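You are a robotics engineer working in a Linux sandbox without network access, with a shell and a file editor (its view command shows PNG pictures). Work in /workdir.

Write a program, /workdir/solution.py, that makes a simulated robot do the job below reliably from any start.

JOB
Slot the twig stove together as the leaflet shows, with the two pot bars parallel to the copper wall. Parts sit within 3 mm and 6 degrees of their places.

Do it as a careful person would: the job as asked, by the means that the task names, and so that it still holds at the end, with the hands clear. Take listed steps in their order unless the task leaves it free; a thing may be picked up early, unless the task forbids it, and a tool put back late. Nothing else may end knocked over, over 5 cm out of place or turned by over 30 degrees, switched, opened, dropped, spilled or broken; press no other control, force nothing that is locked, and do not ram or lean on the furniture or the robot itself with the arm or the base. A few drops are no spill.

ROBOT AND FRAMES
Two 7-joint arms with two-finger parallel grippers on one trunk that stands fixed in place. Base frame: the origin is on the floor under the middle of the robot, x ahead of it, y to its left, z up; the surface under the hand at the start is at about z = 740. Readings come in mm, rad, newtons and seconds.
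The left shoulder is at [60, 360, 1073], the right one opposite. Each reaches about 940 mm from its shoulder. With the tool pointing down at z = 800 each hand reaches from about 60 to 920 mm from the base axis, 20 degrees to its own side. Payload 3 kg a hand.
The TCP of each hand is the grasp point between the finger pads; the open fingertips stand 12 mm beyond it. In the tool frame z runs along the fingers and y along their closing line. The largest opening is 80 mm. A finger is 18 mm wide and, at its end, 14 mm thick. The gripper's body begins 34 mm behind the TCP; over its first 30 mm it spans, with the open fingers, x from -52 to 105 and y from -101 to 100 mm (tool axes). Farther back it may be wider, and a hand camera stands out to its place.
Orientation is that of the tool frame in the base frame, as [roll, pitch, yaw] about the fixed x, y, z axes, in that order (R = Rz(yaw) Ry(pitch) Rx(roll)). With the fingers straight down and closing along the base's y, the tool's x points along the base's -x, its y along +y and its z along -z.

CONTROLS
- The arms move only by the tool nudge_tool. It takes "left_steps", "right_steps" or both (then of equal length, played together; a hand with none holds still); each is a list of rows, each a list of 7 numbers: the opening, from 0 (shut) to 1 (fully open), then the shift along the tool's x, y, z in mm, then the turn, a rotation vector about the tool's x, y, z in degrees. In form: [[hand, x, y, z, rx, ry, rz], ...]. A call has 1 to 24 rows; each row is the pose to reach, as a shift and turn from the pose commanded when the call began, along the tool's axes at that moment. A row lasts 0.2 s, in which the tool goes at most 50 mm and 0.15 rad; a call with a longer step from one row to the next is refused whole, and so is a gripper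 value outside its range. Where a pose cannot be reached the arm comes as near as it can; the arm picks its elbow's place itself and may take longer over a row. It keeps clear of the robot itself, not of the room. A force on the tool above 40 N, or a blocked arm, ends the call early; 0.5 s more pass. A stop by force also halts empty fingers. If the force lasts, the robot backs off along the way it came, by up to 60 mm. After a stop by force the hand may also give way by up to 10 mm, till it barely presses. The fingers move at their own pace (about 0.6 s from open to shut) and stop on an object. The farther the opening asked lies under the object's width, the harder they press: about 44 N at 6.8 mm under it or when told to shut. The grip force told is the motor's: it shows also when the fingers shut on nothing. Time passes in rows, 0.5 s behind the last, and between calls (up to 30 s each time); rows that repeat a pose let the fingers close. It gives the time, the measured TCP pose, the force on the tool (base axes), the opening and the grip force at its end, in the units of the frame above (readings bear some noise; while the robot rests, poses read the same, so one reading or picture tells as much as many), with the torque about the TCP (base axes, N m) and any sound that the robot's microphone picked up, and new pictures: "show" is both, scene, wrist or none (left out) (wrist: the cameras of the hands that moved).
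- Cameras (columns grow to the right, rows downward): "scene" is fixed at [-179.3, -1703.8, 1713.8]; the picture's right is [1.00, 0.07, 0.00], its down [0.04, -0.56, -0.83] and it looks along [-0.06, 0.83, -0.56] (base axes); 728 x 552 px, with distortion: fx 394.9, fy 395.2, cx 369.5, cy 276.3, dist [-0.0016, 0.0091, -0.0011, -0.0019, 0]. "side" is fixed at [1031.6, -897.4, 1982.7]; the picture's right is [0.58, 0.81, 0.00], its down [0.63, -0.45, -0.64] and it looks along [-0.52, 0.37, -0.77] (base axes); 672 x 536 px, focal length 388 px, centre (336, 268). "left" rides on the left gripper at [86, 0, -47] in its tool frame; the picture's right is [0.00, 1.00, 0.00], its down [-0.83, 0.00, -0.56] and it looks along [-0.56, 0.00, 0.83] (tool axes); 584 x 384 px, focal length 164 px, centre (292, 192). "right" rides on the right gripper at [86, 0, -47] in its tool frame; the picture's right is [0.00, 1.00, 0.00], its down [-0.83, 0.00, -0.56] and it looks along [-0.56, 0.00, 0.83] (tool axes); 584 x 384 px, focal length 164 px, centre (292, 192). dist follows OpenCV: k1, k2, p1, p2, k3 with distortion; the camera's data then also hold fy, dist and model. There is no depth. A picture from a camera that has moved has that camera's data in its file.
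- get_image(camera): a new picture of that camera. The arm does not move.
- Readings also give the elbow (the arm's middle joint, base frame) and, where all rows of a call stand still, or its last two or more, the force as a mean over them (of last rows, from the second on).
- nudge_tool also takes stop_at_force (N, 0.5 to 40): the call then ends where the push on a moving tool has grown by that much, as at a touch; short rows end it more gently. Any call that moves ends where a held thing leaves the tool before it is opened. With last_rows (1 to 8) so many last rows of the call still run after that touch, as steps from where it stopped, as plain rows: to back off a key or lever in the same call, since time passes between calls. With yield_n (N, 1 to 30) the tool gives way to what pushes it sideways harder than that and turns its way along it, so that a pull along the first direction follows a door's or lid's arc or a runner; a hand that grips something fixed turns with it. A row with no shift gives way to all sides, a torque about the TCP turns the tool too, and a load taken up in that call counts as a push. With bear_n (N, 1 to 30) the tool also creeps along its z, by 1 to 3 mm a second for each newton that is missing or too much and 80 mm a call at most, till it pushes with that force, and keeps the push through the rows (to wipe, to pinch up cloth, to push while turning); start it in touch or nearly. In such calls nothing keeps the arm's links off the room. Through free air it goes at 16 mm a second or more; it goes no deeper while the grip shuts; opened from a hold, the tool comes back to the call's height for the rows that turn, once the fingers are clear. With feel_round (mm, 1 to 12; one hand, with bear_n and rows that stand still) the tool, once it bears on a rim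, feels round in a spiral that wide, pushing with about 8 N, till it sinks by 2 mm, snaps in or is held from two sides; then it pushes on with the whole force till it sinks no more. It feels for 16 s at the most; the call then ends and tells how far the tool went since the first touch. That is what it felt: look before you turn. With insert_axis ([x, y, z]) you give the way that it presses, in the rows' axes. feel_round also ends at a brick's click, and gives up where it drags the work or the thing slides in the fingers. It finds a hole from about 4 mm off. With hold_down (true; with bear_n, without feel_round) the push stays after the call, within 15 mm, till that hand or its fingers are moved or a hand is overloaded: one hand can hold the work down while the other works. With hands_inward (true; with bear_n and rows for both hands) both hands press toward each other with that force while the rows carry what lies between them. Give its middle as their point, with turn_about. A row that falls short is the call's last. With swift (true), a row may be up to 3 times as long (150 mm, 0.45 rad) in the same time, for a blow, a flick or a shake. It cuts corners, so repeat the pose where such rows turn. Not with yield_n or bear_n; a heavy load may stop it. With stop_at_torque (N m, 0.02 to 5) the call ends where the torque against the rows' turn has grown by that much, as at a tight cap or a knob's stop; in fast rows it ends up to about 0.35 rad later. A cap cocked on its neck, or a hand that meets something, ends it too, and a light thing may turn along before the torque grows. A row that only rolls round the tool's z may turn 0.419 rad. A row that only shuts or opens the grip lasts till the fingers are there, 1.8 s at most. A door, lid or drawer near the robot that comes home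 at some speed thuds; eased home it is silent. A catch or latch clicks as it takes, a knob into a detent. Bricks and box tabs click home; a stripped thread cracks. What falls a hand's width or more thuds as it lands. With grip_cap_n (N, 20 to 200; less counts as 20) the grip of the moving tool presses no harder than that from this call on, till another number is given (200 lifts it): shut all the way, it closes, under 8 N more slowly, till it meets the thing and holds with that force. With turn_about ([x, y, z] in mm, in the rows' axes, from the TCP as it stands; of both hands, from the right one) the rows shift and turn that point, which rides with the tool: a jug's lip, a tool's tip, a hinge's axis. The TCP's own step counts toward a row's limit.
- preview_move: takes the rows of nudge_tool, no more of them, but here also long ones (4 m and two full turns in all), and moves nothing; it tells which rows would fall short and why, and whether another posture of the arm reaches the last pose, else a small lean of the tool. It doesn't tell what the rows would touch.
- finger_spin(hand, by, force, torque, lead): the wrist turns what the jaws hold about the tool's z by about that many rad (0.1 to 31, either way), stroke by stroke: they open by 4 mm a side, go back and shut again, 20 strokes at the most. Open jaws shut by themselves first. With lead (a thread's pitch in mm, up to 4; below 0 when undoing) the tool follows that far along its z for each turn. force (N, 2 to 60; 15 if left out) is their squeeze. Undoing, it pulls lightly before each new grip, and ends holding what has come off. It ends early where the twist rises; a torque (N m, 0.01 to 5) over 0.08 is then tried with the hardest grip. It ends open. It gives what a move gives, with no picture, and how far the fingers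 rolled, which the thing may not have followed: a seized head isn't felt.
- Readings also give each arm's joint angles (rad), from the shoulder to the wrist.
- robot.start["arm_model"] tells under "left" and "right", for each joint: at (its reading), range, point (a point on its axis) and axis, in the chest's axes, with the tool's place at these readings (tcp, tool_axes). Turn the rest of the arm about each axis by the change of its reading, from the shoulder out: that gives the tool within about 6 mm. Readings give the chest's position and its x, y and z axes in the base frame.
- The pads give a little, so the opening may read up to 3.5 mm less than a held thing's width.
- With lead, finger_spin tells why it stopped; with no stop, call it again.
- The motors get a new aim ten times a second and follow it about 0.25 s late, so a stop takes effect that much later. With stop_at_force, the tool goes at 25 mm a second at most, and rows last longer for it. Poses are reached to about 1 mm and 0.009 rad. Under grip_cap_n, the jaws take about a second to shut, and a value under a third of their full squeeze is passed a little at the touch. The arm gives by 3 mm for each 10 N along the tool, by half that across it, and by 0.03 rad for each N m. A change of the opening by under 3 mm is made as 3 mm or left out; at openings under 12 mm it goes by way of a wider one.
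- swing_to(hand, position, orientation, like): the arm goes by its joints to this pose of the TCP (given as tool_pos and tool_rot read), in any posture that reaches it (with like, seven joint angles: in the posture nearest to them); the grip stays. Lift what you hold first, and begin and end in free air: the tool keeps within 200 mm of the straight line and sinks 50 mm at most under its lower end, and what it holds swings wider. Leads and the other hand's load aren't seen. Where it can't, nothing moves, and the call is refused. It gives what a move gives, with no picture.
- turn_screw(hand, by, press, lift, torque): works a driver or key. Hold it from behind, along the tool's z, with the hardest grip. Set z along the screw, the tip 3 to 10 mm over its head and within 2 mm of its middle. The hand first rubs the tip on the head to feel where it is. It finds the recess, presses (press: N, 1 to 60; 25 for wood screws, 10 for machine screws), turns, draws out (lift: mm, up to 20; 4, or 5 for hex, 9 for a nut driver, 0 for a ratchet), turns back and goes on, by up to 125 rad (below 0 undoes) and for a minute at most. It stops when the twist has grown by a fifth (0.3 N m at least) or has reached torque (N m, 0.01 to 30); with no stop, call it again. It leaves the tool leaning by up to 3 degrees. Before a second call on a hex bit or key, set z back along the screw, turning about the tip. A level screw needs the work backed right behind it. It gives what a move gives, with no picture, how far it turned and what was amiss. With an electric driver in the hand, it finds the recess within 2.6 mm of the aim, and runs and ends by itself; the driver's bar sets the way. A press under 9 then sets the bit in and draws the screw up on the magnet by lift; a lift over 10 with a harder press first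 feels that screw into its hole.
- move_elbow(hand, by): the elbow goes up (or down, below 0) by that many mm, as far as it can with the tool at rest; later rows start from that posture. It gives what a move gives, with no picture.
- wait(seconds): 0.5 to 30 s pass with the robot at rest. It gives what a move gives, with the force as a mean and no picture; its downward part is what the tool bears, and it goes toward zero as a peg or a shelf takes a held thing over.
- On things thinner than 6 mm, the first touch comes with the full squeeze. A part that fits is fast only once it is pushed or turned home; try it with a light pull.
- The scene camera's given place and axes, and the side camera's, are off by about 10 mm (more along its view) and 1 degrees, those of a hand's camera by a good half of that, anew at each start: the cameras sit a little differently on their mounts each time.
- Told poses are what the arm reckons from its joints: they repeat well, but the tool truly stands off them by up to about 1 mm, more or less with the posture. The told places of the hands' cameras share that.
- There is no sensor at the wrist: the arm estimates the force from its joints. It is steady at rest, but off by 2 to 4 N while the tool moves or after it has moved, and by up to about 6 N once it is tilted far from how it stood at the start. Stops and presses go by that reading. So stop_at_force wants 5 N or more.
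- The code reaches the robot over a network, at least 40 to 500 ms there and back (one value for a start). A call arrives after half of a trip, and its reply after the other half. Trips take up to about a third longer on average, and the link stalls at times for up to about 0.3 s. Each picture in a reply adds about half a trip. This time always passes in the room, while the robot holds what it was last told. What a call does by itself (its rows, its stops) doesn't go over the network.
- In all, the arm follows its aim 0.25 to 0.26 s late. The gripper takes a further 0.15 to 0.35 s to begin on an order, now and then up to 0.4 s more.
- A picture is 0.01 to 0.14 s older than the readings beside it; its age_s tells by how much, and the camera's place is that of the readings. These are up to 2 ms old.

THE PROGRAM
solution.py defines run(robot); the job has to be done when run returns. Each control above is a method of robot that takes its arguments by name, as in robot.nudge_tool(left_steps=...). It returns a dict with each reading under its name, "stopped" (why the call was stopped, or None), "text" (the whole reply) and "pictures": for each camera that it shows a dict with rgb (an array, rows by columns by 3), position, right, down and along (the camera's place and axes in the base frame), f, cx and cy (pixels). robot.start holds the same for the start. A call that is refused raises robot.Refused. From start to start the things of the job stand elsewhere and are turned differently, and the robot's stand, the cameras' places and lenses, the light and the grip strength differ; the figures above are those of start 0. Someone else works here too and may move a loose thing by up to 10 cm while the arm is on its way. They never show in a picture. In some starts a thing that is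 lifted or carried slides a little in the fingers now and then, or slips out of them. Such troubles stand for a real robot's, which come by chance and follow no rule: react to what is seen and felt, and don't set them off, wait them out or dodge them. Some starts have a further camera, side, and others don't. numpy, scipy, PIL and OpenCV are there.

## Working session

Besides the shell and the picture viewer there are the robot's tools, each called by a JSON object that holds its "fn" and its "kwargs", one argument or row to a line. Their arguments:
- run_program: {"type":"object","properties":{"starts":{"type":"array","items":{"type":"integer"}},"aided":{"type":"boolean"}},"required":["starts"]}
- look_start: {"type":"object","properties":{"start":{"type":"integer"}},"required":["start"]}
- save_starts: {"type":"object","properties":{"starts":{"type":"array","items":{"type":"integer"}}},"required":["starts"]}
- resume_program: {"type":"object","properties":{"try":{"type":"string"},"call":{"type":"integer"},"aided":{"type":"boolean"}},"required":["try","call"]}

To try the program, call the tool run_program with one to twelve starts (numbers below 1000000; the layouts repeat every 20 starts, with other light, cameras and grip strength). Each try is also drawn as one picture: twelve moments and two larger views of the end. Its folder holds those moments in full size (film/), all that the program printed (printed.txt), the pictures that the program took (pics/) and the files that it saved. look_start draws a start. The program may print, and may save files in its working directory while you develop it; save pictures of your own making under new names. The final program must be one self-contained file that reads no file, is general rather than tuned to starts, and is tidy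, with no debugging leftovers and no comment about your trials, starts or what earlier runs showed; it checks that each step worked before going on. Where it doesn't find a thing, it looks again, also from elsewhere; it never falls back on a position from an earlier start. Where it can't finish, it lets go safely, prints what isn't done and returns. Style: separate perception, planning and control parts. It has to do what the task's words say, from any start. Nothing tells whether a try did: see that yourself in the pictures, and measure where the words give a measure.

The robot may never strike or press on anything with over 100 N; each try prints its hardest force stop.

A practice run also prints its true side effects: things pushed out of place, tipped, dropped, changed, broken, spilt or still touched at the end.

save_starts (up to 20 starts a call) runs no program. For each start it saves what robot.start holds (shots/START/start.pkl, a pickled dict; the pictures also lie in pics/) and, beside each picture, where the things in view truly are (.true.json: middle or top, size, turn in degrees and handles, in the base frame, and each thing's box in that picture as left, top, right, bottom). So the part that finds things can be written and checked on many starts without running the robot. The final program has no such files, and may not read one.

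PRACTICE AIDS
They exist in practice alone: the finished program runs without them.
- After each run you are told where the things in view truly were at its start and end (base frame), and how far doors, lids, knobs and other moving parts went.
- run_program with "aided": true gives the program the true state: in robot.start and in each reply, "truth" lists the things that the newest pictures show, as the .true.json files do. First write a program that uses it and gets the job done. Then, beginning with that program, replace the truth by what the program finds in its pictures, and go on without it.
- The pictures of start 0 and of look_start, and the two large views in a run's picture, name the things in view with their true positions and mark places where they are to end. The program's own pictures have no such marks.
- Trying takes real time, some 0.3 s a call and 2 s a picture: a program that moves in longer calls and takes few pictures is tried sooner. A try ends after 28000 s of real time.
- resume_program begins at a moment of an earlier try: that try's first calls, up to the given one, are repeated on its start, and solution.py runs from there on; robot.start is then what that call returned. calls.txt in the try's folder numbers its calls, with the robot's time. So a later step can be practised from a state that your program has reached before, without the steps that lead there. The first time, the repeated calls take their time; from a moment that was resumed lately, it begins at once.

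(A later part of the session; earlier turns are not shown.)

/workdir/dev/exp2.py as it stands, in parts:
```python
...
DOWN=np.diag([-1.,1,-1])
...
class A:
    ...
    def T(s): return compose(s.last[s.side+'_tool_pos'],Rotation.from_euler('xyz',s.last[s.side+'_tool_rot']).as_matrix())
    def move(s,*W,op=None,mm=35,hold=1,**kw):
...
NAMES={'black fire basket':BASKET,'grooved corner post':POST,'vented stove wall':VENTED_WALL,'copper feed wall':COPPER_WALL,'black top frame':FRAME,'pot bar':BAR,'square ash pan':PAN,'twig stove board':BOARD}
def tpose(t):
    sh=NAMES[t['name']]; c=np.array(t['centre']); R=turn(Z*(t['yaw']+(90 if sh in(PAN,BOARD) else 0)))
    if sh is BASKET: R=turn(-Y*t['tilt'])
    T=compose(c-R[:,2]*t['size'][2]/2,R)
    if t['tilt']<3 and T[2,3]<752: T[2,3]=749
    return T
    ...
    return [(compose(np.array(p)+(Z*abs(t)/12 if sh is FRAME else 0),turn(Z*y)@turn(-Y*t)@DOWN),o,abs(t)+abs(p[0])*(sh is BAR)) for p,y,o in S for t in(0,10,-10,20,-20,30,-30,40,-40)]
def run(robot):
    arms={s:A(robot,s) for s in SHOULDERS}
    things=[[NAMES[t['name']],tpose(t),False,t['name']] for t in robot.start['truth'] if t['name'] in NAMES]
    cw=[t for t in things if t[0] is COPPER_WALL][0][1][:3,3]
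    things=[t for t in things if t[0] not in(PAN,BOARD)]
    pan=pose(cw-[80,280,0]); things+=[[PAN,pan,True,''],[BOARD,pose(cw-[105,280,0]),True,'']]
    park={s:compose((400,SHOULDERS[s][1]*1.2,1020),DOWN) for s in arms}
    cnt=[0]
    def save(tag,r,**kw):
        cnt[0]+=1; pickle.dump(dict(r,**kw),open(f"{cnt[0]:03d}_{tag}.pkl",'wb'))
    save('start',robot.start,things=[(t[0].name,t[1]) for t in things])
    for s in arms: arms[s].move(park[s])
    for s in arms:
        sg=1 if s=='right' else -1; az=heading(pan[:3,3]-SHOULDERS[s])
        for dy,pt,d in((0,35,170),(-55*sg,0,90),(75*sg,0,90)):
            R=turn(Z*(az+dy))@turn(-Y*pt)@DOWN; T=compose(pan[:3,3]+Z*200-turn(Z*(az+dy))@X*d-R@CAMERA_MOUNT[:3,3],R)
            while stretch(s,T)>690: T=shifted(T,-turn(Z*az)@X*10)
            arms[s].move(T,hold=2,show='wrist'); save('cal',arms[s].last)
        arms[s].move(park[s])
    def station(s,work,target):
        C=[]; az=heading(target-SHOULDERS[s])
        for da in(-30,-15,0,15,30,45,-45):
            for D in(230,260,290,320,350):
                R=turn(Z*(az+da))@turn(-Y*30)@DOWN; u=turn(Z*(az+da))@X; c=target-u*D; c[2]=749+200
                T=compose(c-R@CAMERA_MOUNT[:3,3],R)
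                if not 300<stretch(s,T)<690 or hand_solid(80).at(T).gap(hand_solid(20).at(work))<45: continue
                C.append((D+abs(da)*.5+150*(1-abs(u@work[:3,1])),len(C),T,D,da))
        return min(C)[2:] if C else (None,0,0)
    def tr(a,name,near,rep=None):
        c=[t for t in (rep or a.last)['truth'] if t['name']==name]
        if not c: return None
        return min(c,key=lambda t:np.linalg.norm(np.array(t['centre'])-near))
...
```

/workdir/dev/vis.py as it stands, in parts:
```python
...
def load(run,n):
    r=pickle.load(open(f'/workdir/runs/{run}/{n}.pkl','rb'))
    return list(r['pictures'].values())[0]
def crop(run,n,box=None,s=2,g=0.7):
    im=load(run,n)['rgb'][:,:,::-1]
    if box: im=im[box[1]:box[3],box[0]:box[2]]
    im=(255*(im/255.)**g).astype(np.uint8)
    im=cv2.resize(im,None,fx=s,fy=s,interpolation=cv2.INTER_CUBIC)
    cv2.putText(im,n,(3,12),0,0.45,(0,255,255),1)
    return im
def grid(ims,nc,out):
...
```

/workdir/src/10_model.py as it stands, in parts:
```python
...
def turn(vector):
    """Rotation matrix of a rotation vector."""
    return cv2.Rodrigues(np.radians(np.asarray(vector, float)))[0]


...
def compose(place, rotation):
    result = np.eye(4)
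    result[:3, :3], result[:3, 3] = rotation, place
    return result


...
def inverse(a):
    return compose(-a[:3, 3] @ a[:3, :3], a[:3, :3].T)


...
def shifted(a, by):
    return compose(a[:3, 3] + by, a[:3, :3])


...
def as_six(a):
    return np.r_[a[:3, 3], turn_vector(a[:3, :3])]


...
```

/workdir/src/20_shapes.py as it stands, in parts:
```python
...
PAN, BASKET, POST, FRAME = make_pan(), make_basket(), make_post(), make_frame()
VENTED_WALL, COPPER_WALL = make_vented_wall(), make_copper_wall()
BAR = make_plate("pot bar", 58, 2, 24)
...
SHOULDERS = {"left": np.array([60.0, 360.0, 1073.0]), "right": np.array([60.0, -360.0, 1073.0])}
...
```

View /workdir/tmp/a.png

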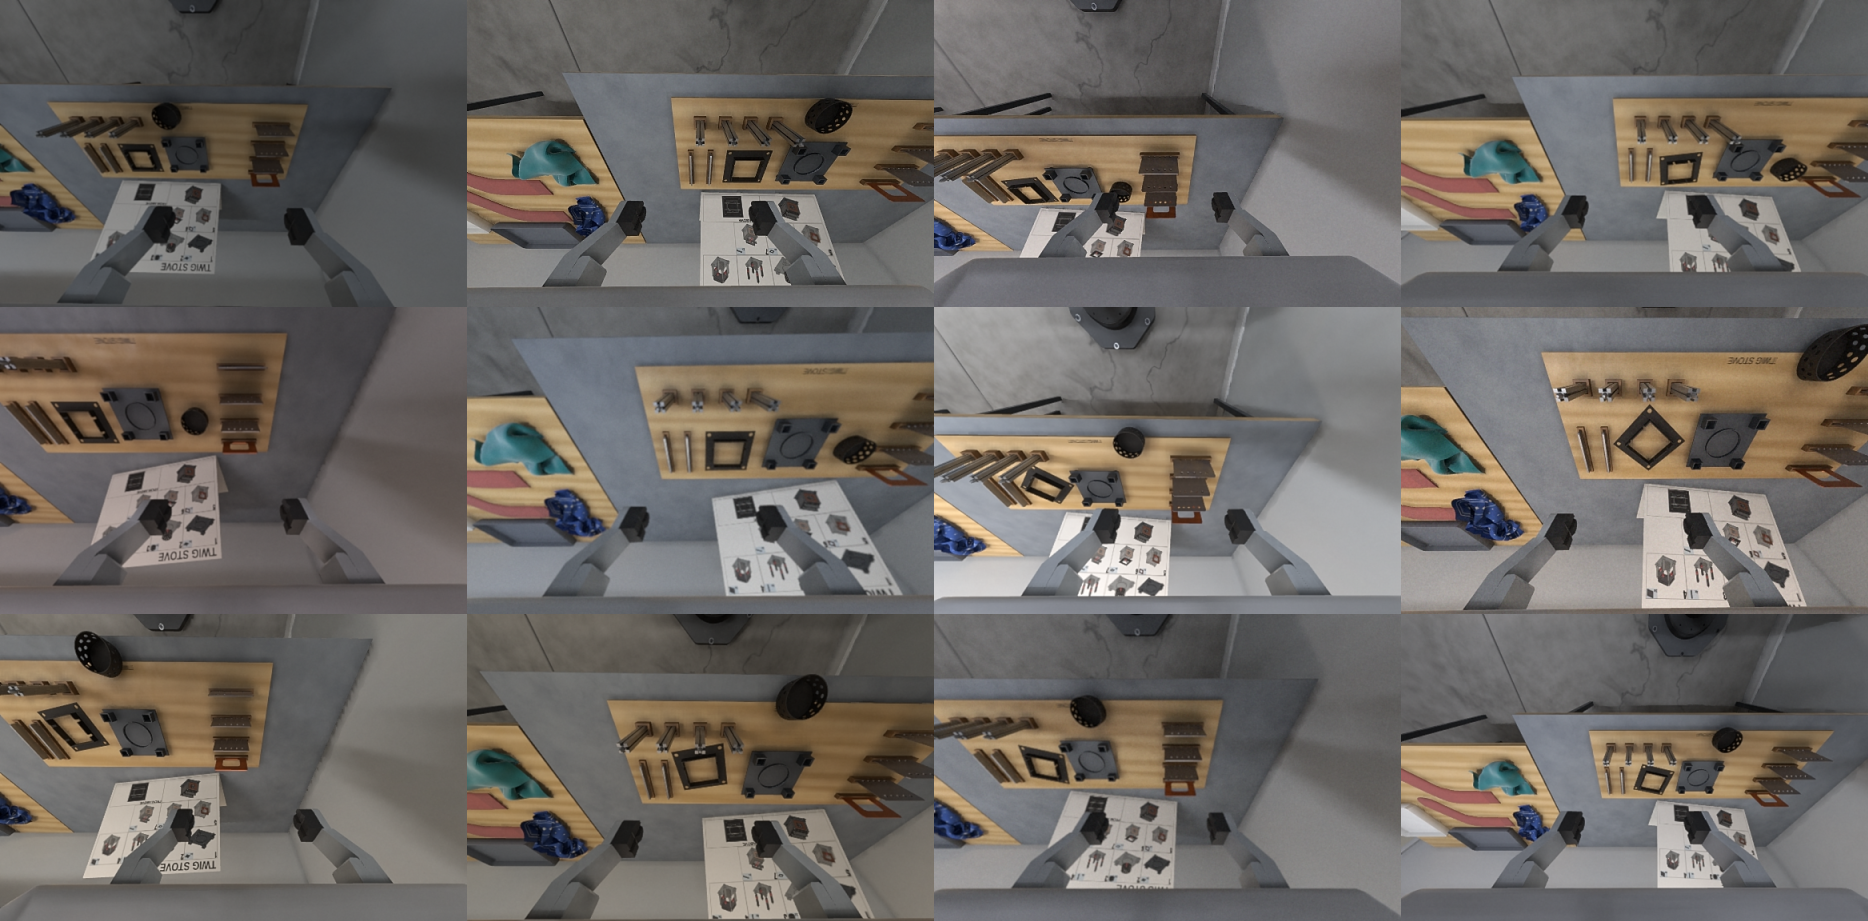

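```bash
cd /workdir && ls runs/003_start6/*.pkl runs/005_start6/*.pkl | xargs -n1 basename | tr '\n' ' '; python - <<'E'
import pickle,numpy as np,cv2,json,glob,sys,os
sys.path.insert(0,'dev'); from vis import *
ims=[crop('003_start6',os.path.basename(f)[:-4],(130,20,460,270),2) for f in sorted(glob.glob('runs/003_start6/*bar*.pkl'))][:4]
ims+=[crop('005_start6',os.path.basename(f)[:-4],(130,20,460,270),2) for f in sorted(glob.glob('runs/005_start6/*.pkl'),key=os.path.getmtime)[-2:]]
grid(ims,3,'tmp/a.png')
E
```

```text
l_bas0.pkl l_bas1.pkl l_over.pkl l_pan0.pkl l_pan1.pkl l_w0.pkl l_w1.pkl l_w2.pkl l_w3.pkl l_w4.pkl l_w5.pkl l_w6.pkl r_bar0.pkl r_bar1.pkl r_bar2.pkl r_fr0.pkl r_fr1.pkl r_fr2.pkl r_fr3.pkl r_fr4.pkl r_fr5.pkl r_o2.pkl r_over.pkl r_pan0.pkl r_pan1.pkl r_pan2.pkl r_pan3.pkl r_pan4.pkl r_pan5.pkl r_pan6.pkl r_post0.pkl r_post1.pkl r_post2.pkl r_post3.pkl r_post4.pkl r_post5.pkl r_post6.pkl r_post7.pkl hover_117.pkl hover_143.pkl hover_170.pkl hover_193.pkl hover_20.pkl hover_217.pkl hover_243.pkl hover_263.pkl hover_283.pkl hover_44.pkl hover_71.pkl hover_95.pkl 
```

View /workdir/tmp/a.png

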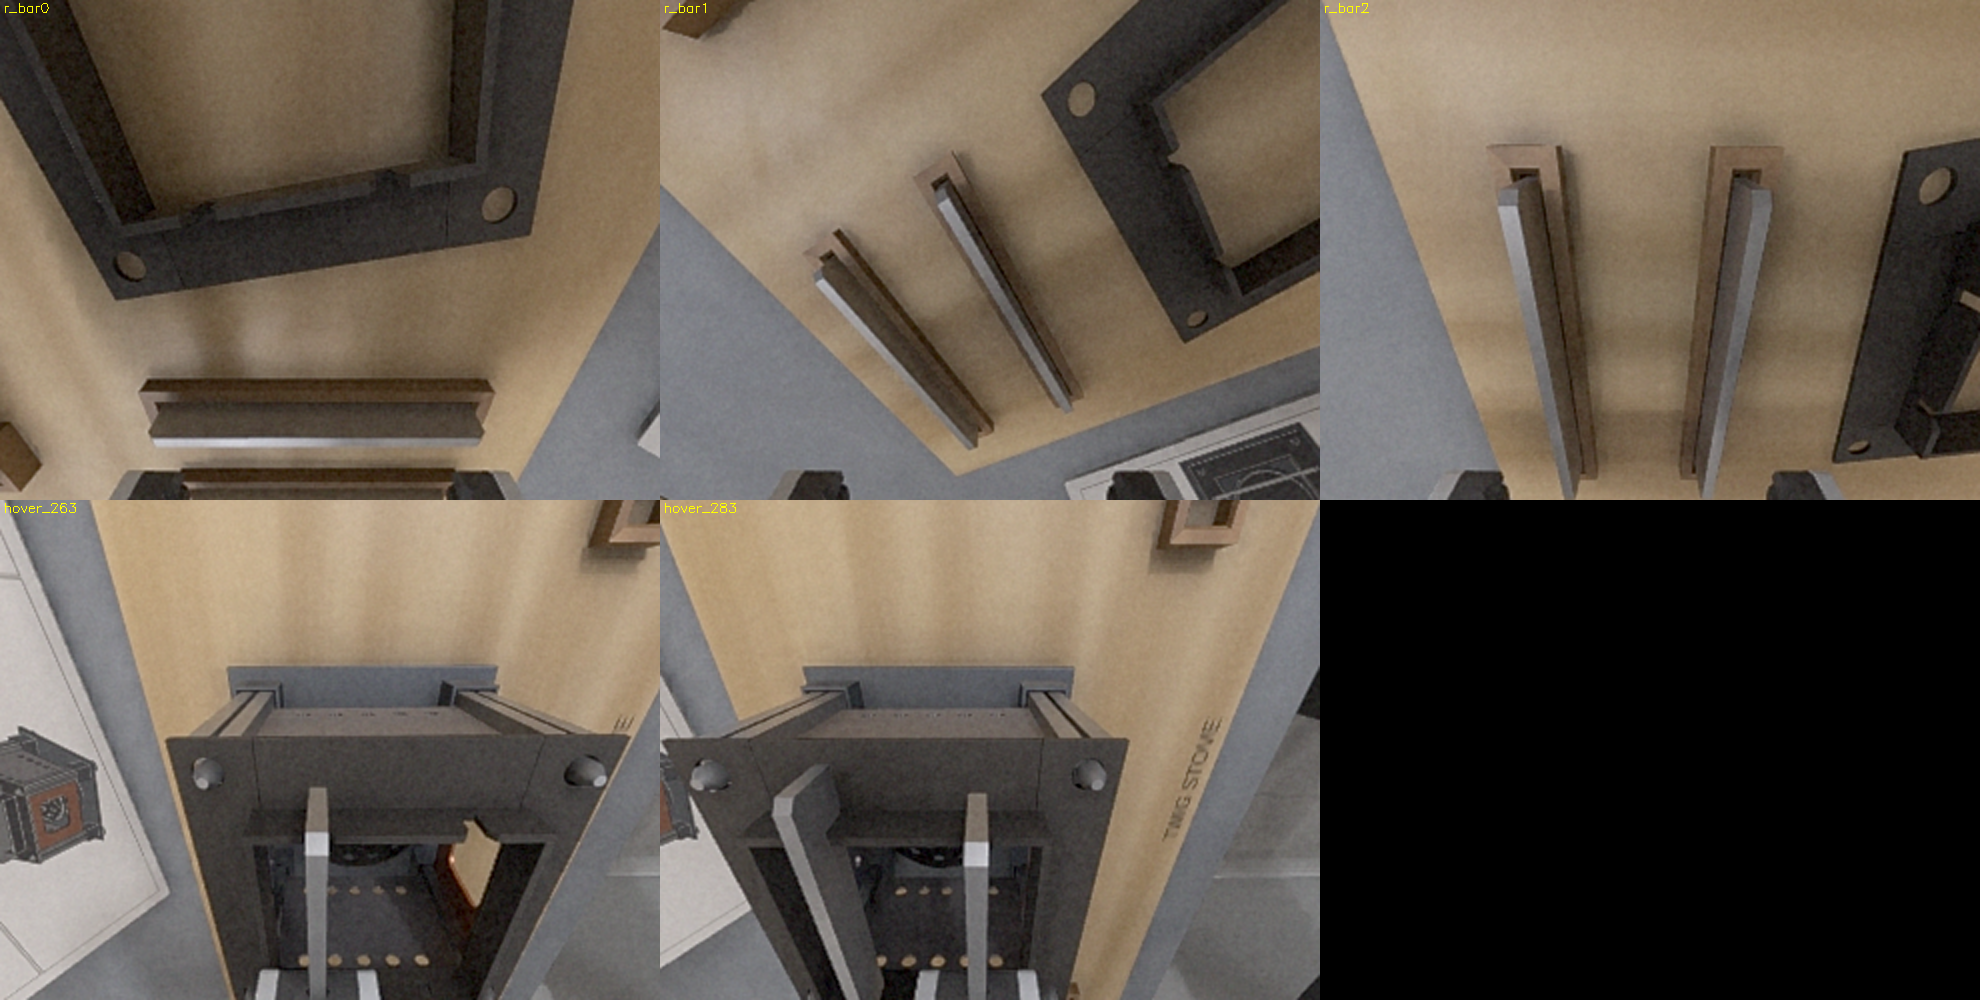

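```bash
cd /workdir && python - <<'E'
s=open('dev/exp2.py').read()
s=s[:s.index('def run(robot)')]+'''
def run(robot):
    arms={s:A(robot,s) for s in SHOULDERS}; L,Rr=arms['left'],arms['right']
    things=[[NAMES[t['name']],tpose(t)] for t in robot.start['truth'] if t['name'] in NAMES]
    def up(T,z=990): return shifted(T,Z*(z-T[2,3]))
    for sh,a,b,z,yaw in((BAR,Rr,L,27,0),(POST,Rr,L,88,0),(VENTED_WALL,L,Rr,72,0)):
        P=[t[1] for t in things if t[0] is sh][0]; sg=1 if a is L else -1
        pk=compose(P[:3,3]+Z*z,turn(Z*(-90 if a is L else 0))@DOWN)
        b.move(compose((520,-sg*260,1000),DOWN))
        a.move(up(pk),shifted(pk,Z*30),op=30); a.move(pk,mm=15,hold=2); a.move(a.T,op=0,hold=2); a.move(up(pk),mm=25)
        show=compose((560,sg*60,1000),DOWN); a.move(show,hold=2)
        for k in range(3):
            print('err',np.round(as_six(inverse(a.T)@show),2).tolist()); a.move(show)
        Rb=turn(Z*sg*75)@turn(-Y*55)@DOWN
        b.move(compose((540,-sg*20,1030-z/2),Rb),op=80,hold=2,show='wrist')
        r=b.last; r['pictures'].update(robot.get_image(camera=a.side)['pictures']); pickle.dump(dict(r,side=a.side,z=z),open(sh.name[-4:].strip()+'.pkl','wb'))
        b.move(compose((520,-sg*260,1000),DOWN))
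        print(b.last[b.side+'_joint angles'],b.last[b.side+'_elbow'],b.last['time_s'])
        for by in(-25,100,100):
            try:
                r=robot.move_elbow(hand=b.side,by=by); b.last=r; print(by,r[b.side+'_joint angles'],r[b.side+'_elbow'],r['time_s'],b.T[:3,3],[k for k in r if not k.startswith(('left','right','chest','head'))][:3])
            except robot.Refused as e: print('REF',by,e)
        a.move(up(pk),shifted(pk,Z*30)); a.move(shifted(pk,Z*20)); a.move(pk,mm=8,stop_at_force=7); a.move(a.T,op=30,hold=2); a.move(up(pk))
'''
open('dev/exp3.py','w').write(s)
E
cat src/10_model.py src/20_shapes.py dev/exp3.py > solution.py
```

```text
(no output)
```

{"fn": "run_program", "kwargs": {
  "starts": [6],
  "aided": true
}}

```text
start 6: the program ran to its end; ended at 122 s after 60 calls; force stops 0; side effects: none; picture: runs/007_start6/film.png
truly, at the start (base frame, mm): black fire basket middle [628.0, 181.0, 766.0], turned -102.0 degrees; grooved corner post middle [534.0, -105.0, 805.0], turned -90.0 degrees; grooved corner post middle [534.0, -165.0, 805.0], turned -90.0 degrees; grooved corner post middle [534.0, -225.0, 805.0], turned -90.0 degrees; grooved corner post middle [534.0, -285.0, 805.0], turned -90.0 degrees; vented stove wall middle [540.0, 310.0, 790.0], turned -90.0 degrees; vented stove wall middle [605.0, 310.0, 790.0], turned -90.0 degrees; vented stove wall middle [670.0, 310.0, 790.0], turned -90.0 degrees; copper feed wall middle [734.0, 310.0, 790.0], turned -90.0 degrees; black top frame middle [667.0, -139.0, 758.0], turned -81.0 degrees; pot bar middle [679.0, -255.0, 761.0], turned 0.0 degrees; pot bar middle [679.0, -310.0, 761.0], turned 0.0 degrees; square ash pan middle [654.0, 30.0, 765.0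], turned -90.0 degrees; twig stove board middle [629.0, 30.0, 751.0], turned -90.0 degrees; twig stove leaflet middle [914.0, -75.0, 873.0], turned -87.0 degrees
truly, at the end (base frame, mm): black fire basket middle [628.0, 181.0, 766.0], turned -102.0 degrees; grooved corner post middle [535.0, -105.0, 805.0], turned -90.0 degrees; grooved corner post middle [534.0, -165.0, 805.0], turned -90.0 degrees; grooved corner post middle [534.0, -225.0, 805.0], turned -90.0 degrees; grooved corner post middle [534.0, -285.0, 805.0], turned -90.0 degrees; vented stove wall middle [541.0, 309.0, 790.0], turned -90.0 degrees; vented stove wall middle [605.0, 310.0, 790.0], turned -90.0 degrees; vented stove wall middle [670.0, 310.0, 790.0], turned -90.0 degrees; copper feed wall middle [734.0, 310.0, 790.0], turned -90.0 degrees; black top frame middle [667.0, -139.0, 758.0], turned -81.0 degrees; pot bar middle [678.0, -255.0, 761.0], turned 0.0 degrees; pot bar middle [679.0, -310.0, 761.0], turned 0.0 degrees; square ash pan middle [654.0, 30.0, 765.0], turned -90.0 degrees; twig stove board middle [629.0, 30.0, 751.0], turned -90.0 degrees
err [-0.8, 0.2, 0.1, 0.09, -0.17, 0.09]
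err [0.3, 0.7, -0.2, 0.09, -0.17, -0.03]
err [0.5, -0.4, 0.9, -0.09, 0.29, 0.03]
[0.113, -0.134, 0.113, 2.412, -0.012, 0.867, 0.222] [97.9, 346.0, 1397.0] 26.1
-25 [-1.031, -0.403, 1.227, 2.393, 0.443, 0.944, -0.119] [76.1, 236.0, 1375.1] 28.4 [ 520.8  255.4 1003.6] ['stopped', 'text', 'time_s']
100 [-0.796, -0.253, 1.011, 2.405, 0.244, 0.89, 0.028] [84.2, 285.0, 1390.0] 29.6 [ 520.6  256.  1003.5] ['stopped', 'text', 'time_s']
100 [-0.466, -0.175, 0.688, 2.41, 0.112, 0.873, 0.127] [91.3, 317.0, 1395.1] 31.0 [ 520.6  255.9 1003.4] ['stopped', 'text', 'time_s']
err [0.3, 0.2, -0.4, -0.09, 0.29, -0.09]
err [0.5, 0.3, -0.1, -0.03, -0.17, -0.15]
err [-0.5, 0.0, 0.5, -0.03, -0.17, -0.15]
[-0.377, -0.169, 0.602, 2.414, 0.093, 0.873, 0.147] [90.0, 321.1, 1395.9] 65.2
-25 [-1.014, -0.401, 1.213, 2.396, 0.44, 0.944, -0.112] [74.0, 237.0, 1375.1] 66.8 [ 519.3  254.3 1004.5] ['stopped', 'text', 'time_s']
100 [-0.778, -0.257, 0.995, 2.409, 0.244, 0.892, 0.033] [82.9, 285.0, 1390.1] 68.1 [ 519.2  254.6 1004.1] ['stopped', 'text', 'time_s']
100 [-0.482, -0.183, 0.707, 2.414, 0.122, 0.874, 0.124] [89.1, 313.9, 1395.1] 69.4 [ 519.2  254.3 1004.1] ['stopped', 'text', 'time_s']
err [0.5, -0.5, 0.0, 0.09, -0.11, -0.32]
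err [0.6, 0.4, -0.3, 0.09, -0.06, 0.21]
err [-1.5, -0.21, 0.31, 0.03, 0.29, 0.21]
[0.18, -0.14, 0.051, 2.416, -0.016, 0.871, 0.234] [96.0, -349.1, 1397.2] 106.2
-25 [1.461, -0.379, -1.197, 2.393, -0.461, 0.951, 0.565] [126.9, -456.9, 1377.9] 108.6 [ 519.4 -254.6 1003.8] ['stopped', 'text', 'time_s']
100 [1.175, -0.229, -0.932, 2.407, -0.26, 0.895, 0.415] [112.1, -408.1, 1392.0] 110.1 [ 519.3 -254.5 1003.8] ['stopped', 'text', 'time_s']
100 [1.176, -0.23, -0.932, 2.407, -0.26, 0.895, 0.415] [112.1, -408.1, 1392.0] 111.0 [ 519.4 -254.7 1003.9] ['stopped', 'text', 'time_s']
   STOP 118.0 stopped in row 2 (left hand): the force  []
```

```bash
cd /workdir && python - <<'E'
import pickle,numpy as np,cv2,json,glob,sys,os
sys.path.insert(0,'dev'); from vis import *
ims=[]
for n in('bar','post','wall'):
    r=pickle.load(open(f'runs/007_start6/{n}.pkl','rb')); o='left' if r['side']=='right' else 'right'
    im=r['pictures'][o]['rgb'][::-1,::-1,::-1][40:250,180:400]
    ims.append(cv2.resize((255*(im/255)**.7).astype('u1'),None,fx=3,fy=3,interpolation=cv2.INTER_CUBIC))
grid(ims,3,'tmp/a.png')
s=open('dev/exp2.py').read()
s=s[:s.index('def run(robot)')]+'''
def run(robot):
    a=A(robot,'right'); a.move(compose((700,0,950),DOWN),hold=3); T0=a.T
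    def row(*rows,**kw):
        a.last=robot.nudge_tool(right_steps=[[1,*r] for r in rows],**kw)
        return ' '.join('%5.2f'%v for v in as_six(inverse(T0)@a.T))+' | '+' '.join('%3d'%round(v) for v in (np.array(a.last['right_joint angles'])-J0)*1000)
    J0=np.array(a.last['right_joint angles']); O=[0]*6
    for k in range(3): print('zero',row(O))
    for k in range(6): print('x+.3',row([.3,0,0,0,0,0]))
    for k in range(6): print('x-.3',row([-.3,0,0,0,0,0]))
    for k in range(4): print('updn',row([0,0,-10,0,0,0],[0,0,-10,0,0,0],O,O))
    for k in range(3): print('slow',row(*[[0,0,-z,0,0,0] for z in(5,5,4,3,2,1,0,0)]))
    for k in range(4): print('y+.3',row([0,.3,0,0,0,0]))
    for k in range(5): print('z+4 ',row([0,0,4,0,0,0],stop_at_force=7))
    a.move(compose((450,-330,1020),DOWN),hold=2)
    a.last=robot.move_elbow(hand='right',by=-25); q=list(a.last['right_joint angles']); print(q,a.last['time_s'])
    q[0]=.08; q[2]=0; q[4]=0
    a.last=robot.swing_to(hand='right',position=a.last['right_tool_pos'],orientation=a.last['right_tool_rot'],like=q); print(a.last['right_joint angles'],a.last['time_s'],a.T[:3,3])
'''
open('dev/exp4.py','w').write(s)
E
cat src/10_model.py src/20_shapes.py dev/exp4.py > solution.py
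```

```text
(no output)
```

View /workdir/tmp/a.png

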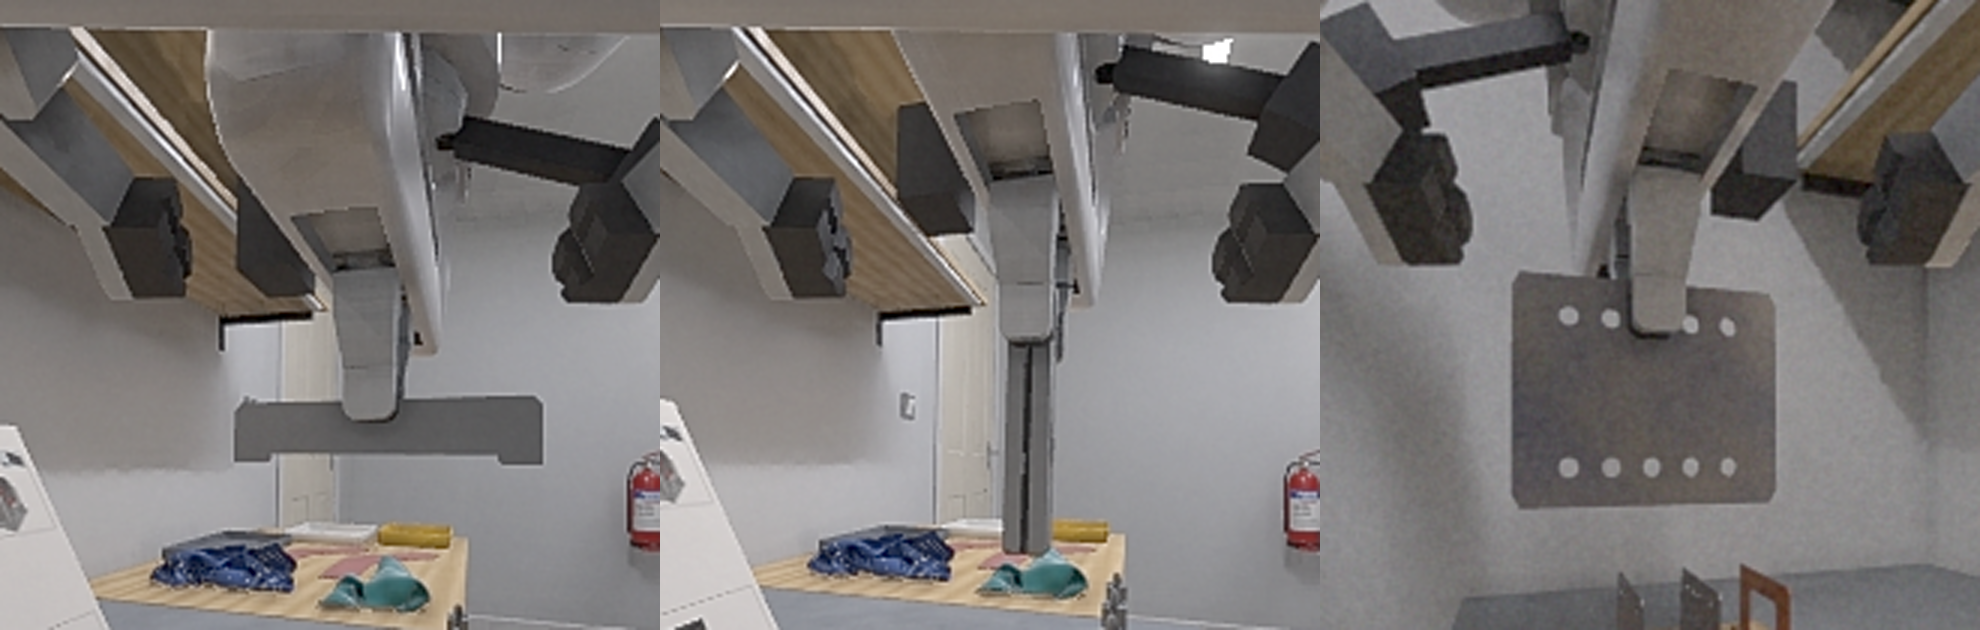

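{"fn": "run_program", "kwargs": {
  "starts": [6],
  "aided": true
}}

```text
start 6: the program ran to its end; ended at 44 s after 35 calls; force stops 0; side effects: none; picture: runs/008_start6/film.png
truly, at the start (base frame, mm): black fire basket middle [628.0, 181.0, 766.0], turned -102.0 degrees; grooved corner post middle [534.0, -105.0, 805.0], turned -90.0 degrees; grooved corner post middle [534.0, -165.0, 805.0], turned -90.0 degrees; grooved corner post middle [534.0, -225.0, 805.0], turned -90.0 degrees; grooved corner post middle [534.0, -285.0, 805.0], turned -90.0 degrees; vented stove wall middle [540.0, 310.0, 790.0], turned -90.0 degrees; vented stove wall middle [605.0, 310.0, 790.0], turned -90.0 degrees; vented stove wall middle [670.0, 310.0, 790.0], turned -90.0 degrees; copper feed wall middle [734.0, 310.0, 790.0], turned -90.0 degrees; black top frame middle [667.0, -139.0, 758.0], turned -81.0 degrees; pot bar middle [679.0, -255.0, 761.0], turned 0.0 degrees; pot bar middle [679.0, -310.0, 761.0], turned 0.0 degrees; square ash pan middle [654.0, 30.0, 765.0], turned -90.0 degrees; twig stove board middle [629.0, 30.0, 751.0], turned -90.0 degrees; twig stove leaflet middle [914.0, -75.0, 873.0], turned -87.0 degrees
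truly, at the end (base frame, mm): black fire basket middle [628.0, 181.0, 766.0], turned -102.0 degrees; grooved corner post middle [534.0, -105.0, 805.0], turned -90.0 degrees; grooved corner post middle [534.0, -165.0, 805.0], turned -90.0 degrees; grooved corner post middle [534.0, -225.0, 805.0], turned -90.0 degrees; grooved corner post middle [534.0, -285.0, 805.0], turned -90.0 degrees; vented stove wall middle [540.0, 310.0, 790.0], turned -90.0 degrees; vented stove wall middle [605.0, 310.0, 790.0], turned -90.0 degrees; vented stove wall middle [670.0, 310.0, 790.0], turned -90.0 degrees; copper feed wall middle [734.0, 310.0, 790.0], turned -90.0 degrees; black top frame middle [667.0, -139.0, 758.0], turned -81.0 degrees; pot bar middle [679.0, -255.0, 761.0], turned 0.0 degrees; pot bar middle [679.0, -310.0, 761.0], turned 0.0 degrees; square ash pan middle [654.0, 30.0, 765.0], turned -90.0 degrees; twig stove board middle [629.0, 30.0, 751.0], turned -90.0 degrees
zero  0.00 -0.10 -0.00  0.00  0.00  0.00 |   0   0   0   0   0   0   0
zero  0.00 -0.10 -0.00  0.00  0.00  0.00 |   0   0   0   0   0   0   0
zero  0.00 -0.10 -0.00  0.00  0.00  0.00 |   0   0   0   0   0   0   0
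x+.3  0.00 -0.10 -0.00  0.00  0.00  0.00 |   0   0   0   0   0   0   0
x+.3  0.00 -0.10 -0.00  0.00  0.00  0.00 |   0   0   0   0   0   0   0
x+.3  0.00 -0.10 -0.00  0.00  0.00  0.00 |   0   0   0   0   0   0   0
x+.3  1.00  0.10 -0.00  0.00  0.00  0.00 |   0  -4   0   6   0  -4   2
x+.3  1.00  0.10  0.10  0.00  0.00  0.00 |   0  -4   0   6   0  -2   2
x+.3  1.00  0.10  0.10  0.00  0.00  0.00 |   0  -4   0   6   0  -2   2
x-.3  1.00  0.10  0.10  0.00  0.00  0.00 |   0  -4   0   6   0  -2   2
x-.3  1.00  0.10  0.10  0.00  0.00  0.00 |   0  -4   0   6   0  -2   2
x-.3 -0.20 -0.10  0.10  0.00  0.00  0.00 |   0   0   0   0   0   0   0
x-.3 -0.20 -0.20  0.10  0.00  0.00  0.00 |   0   0   0   0   0   0   0
x-.3 -0.20 -0.20  0.10  0.00  0.00  0.00 |   0   0   0   0   0   0   0
x-.3 -0.20 -0.20  0.10  0.00  0.00  0.00 |   0   0   0   0   0   0   0
updn -0.50 -0.30 -0.20  0.00  0.00  0.00 |   0   0   0  -1   0   0   0
updn -0.50 -0.40 -0.30  0.00  0.00  0.00 |   0   0   0  -1   1   0   0
updn -0.40 -0.50 -0.20  0.00  0.00  0.00 |   0  -2   0   0   1   0  -2
updn -1.30 -0.60 -0.40  0.00  0.00  0.00 |   0   2  -2  -5   1   1  -2
slow -0.90 -0.50 -0.20  0.00  0.00  0.00 |   0   0  -2  -3   1   0  -2
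slow -1.00 -0.40 -0.40  0.00  0.00  0.00 |   0   0  -2  -3   1   1  -2
slow -0.90 -0.50  0.10  0.00  0.00  0.00 |   0   0  -2  -1   1   0  -2
y+.3 -0.90 -0.50 -0.10  0.00  0.00  0.00 |   0   0  -2  -1   1   0  -2
y+.3 -0.90  0.50  0.20  0.00  0.00  0.00 |   1   3  -2  -7   1   1   0
y+.3 -0.90  0.50  0.10  0.00  0.00  0.00 |   1   3  -2  -7   1   1   0
y+.3 -0.90  0.50  0.10  0.00  0.00  0.00 |   1   3  -2  -7   1   1   0
z+4  -0.80  0.60  3.80  0.00  0.00  0.00 |   1   7  -2  -3   1  -6   0
z+4  -0.79  0.59  7.80  0.00  0.00  0.00 |   1  12  -2  -1   0 -13   0
z+4  -0.89  0.39 11.70  0.00  0.00  0.00 |   1  16  -2   2   0 -20   0
z+4  -0.98  0.69 16.00  0.00  0.00  0.00 |   1  21  -4   6   0 -28   2
z+4  -1.08  0.79 19.70  0.00  0.00  0.00 |   1  26  -4   7  -2 -34   2
[0.86, -0.569, -0.764, 2.621, -0.459, 1.004, 0.442] 42.2
[0.349, -0.431, -0.271, 2.639, -0.14, 0.927, 0.187] 43.9 [ 449.5 -329.5 1020.5]
```

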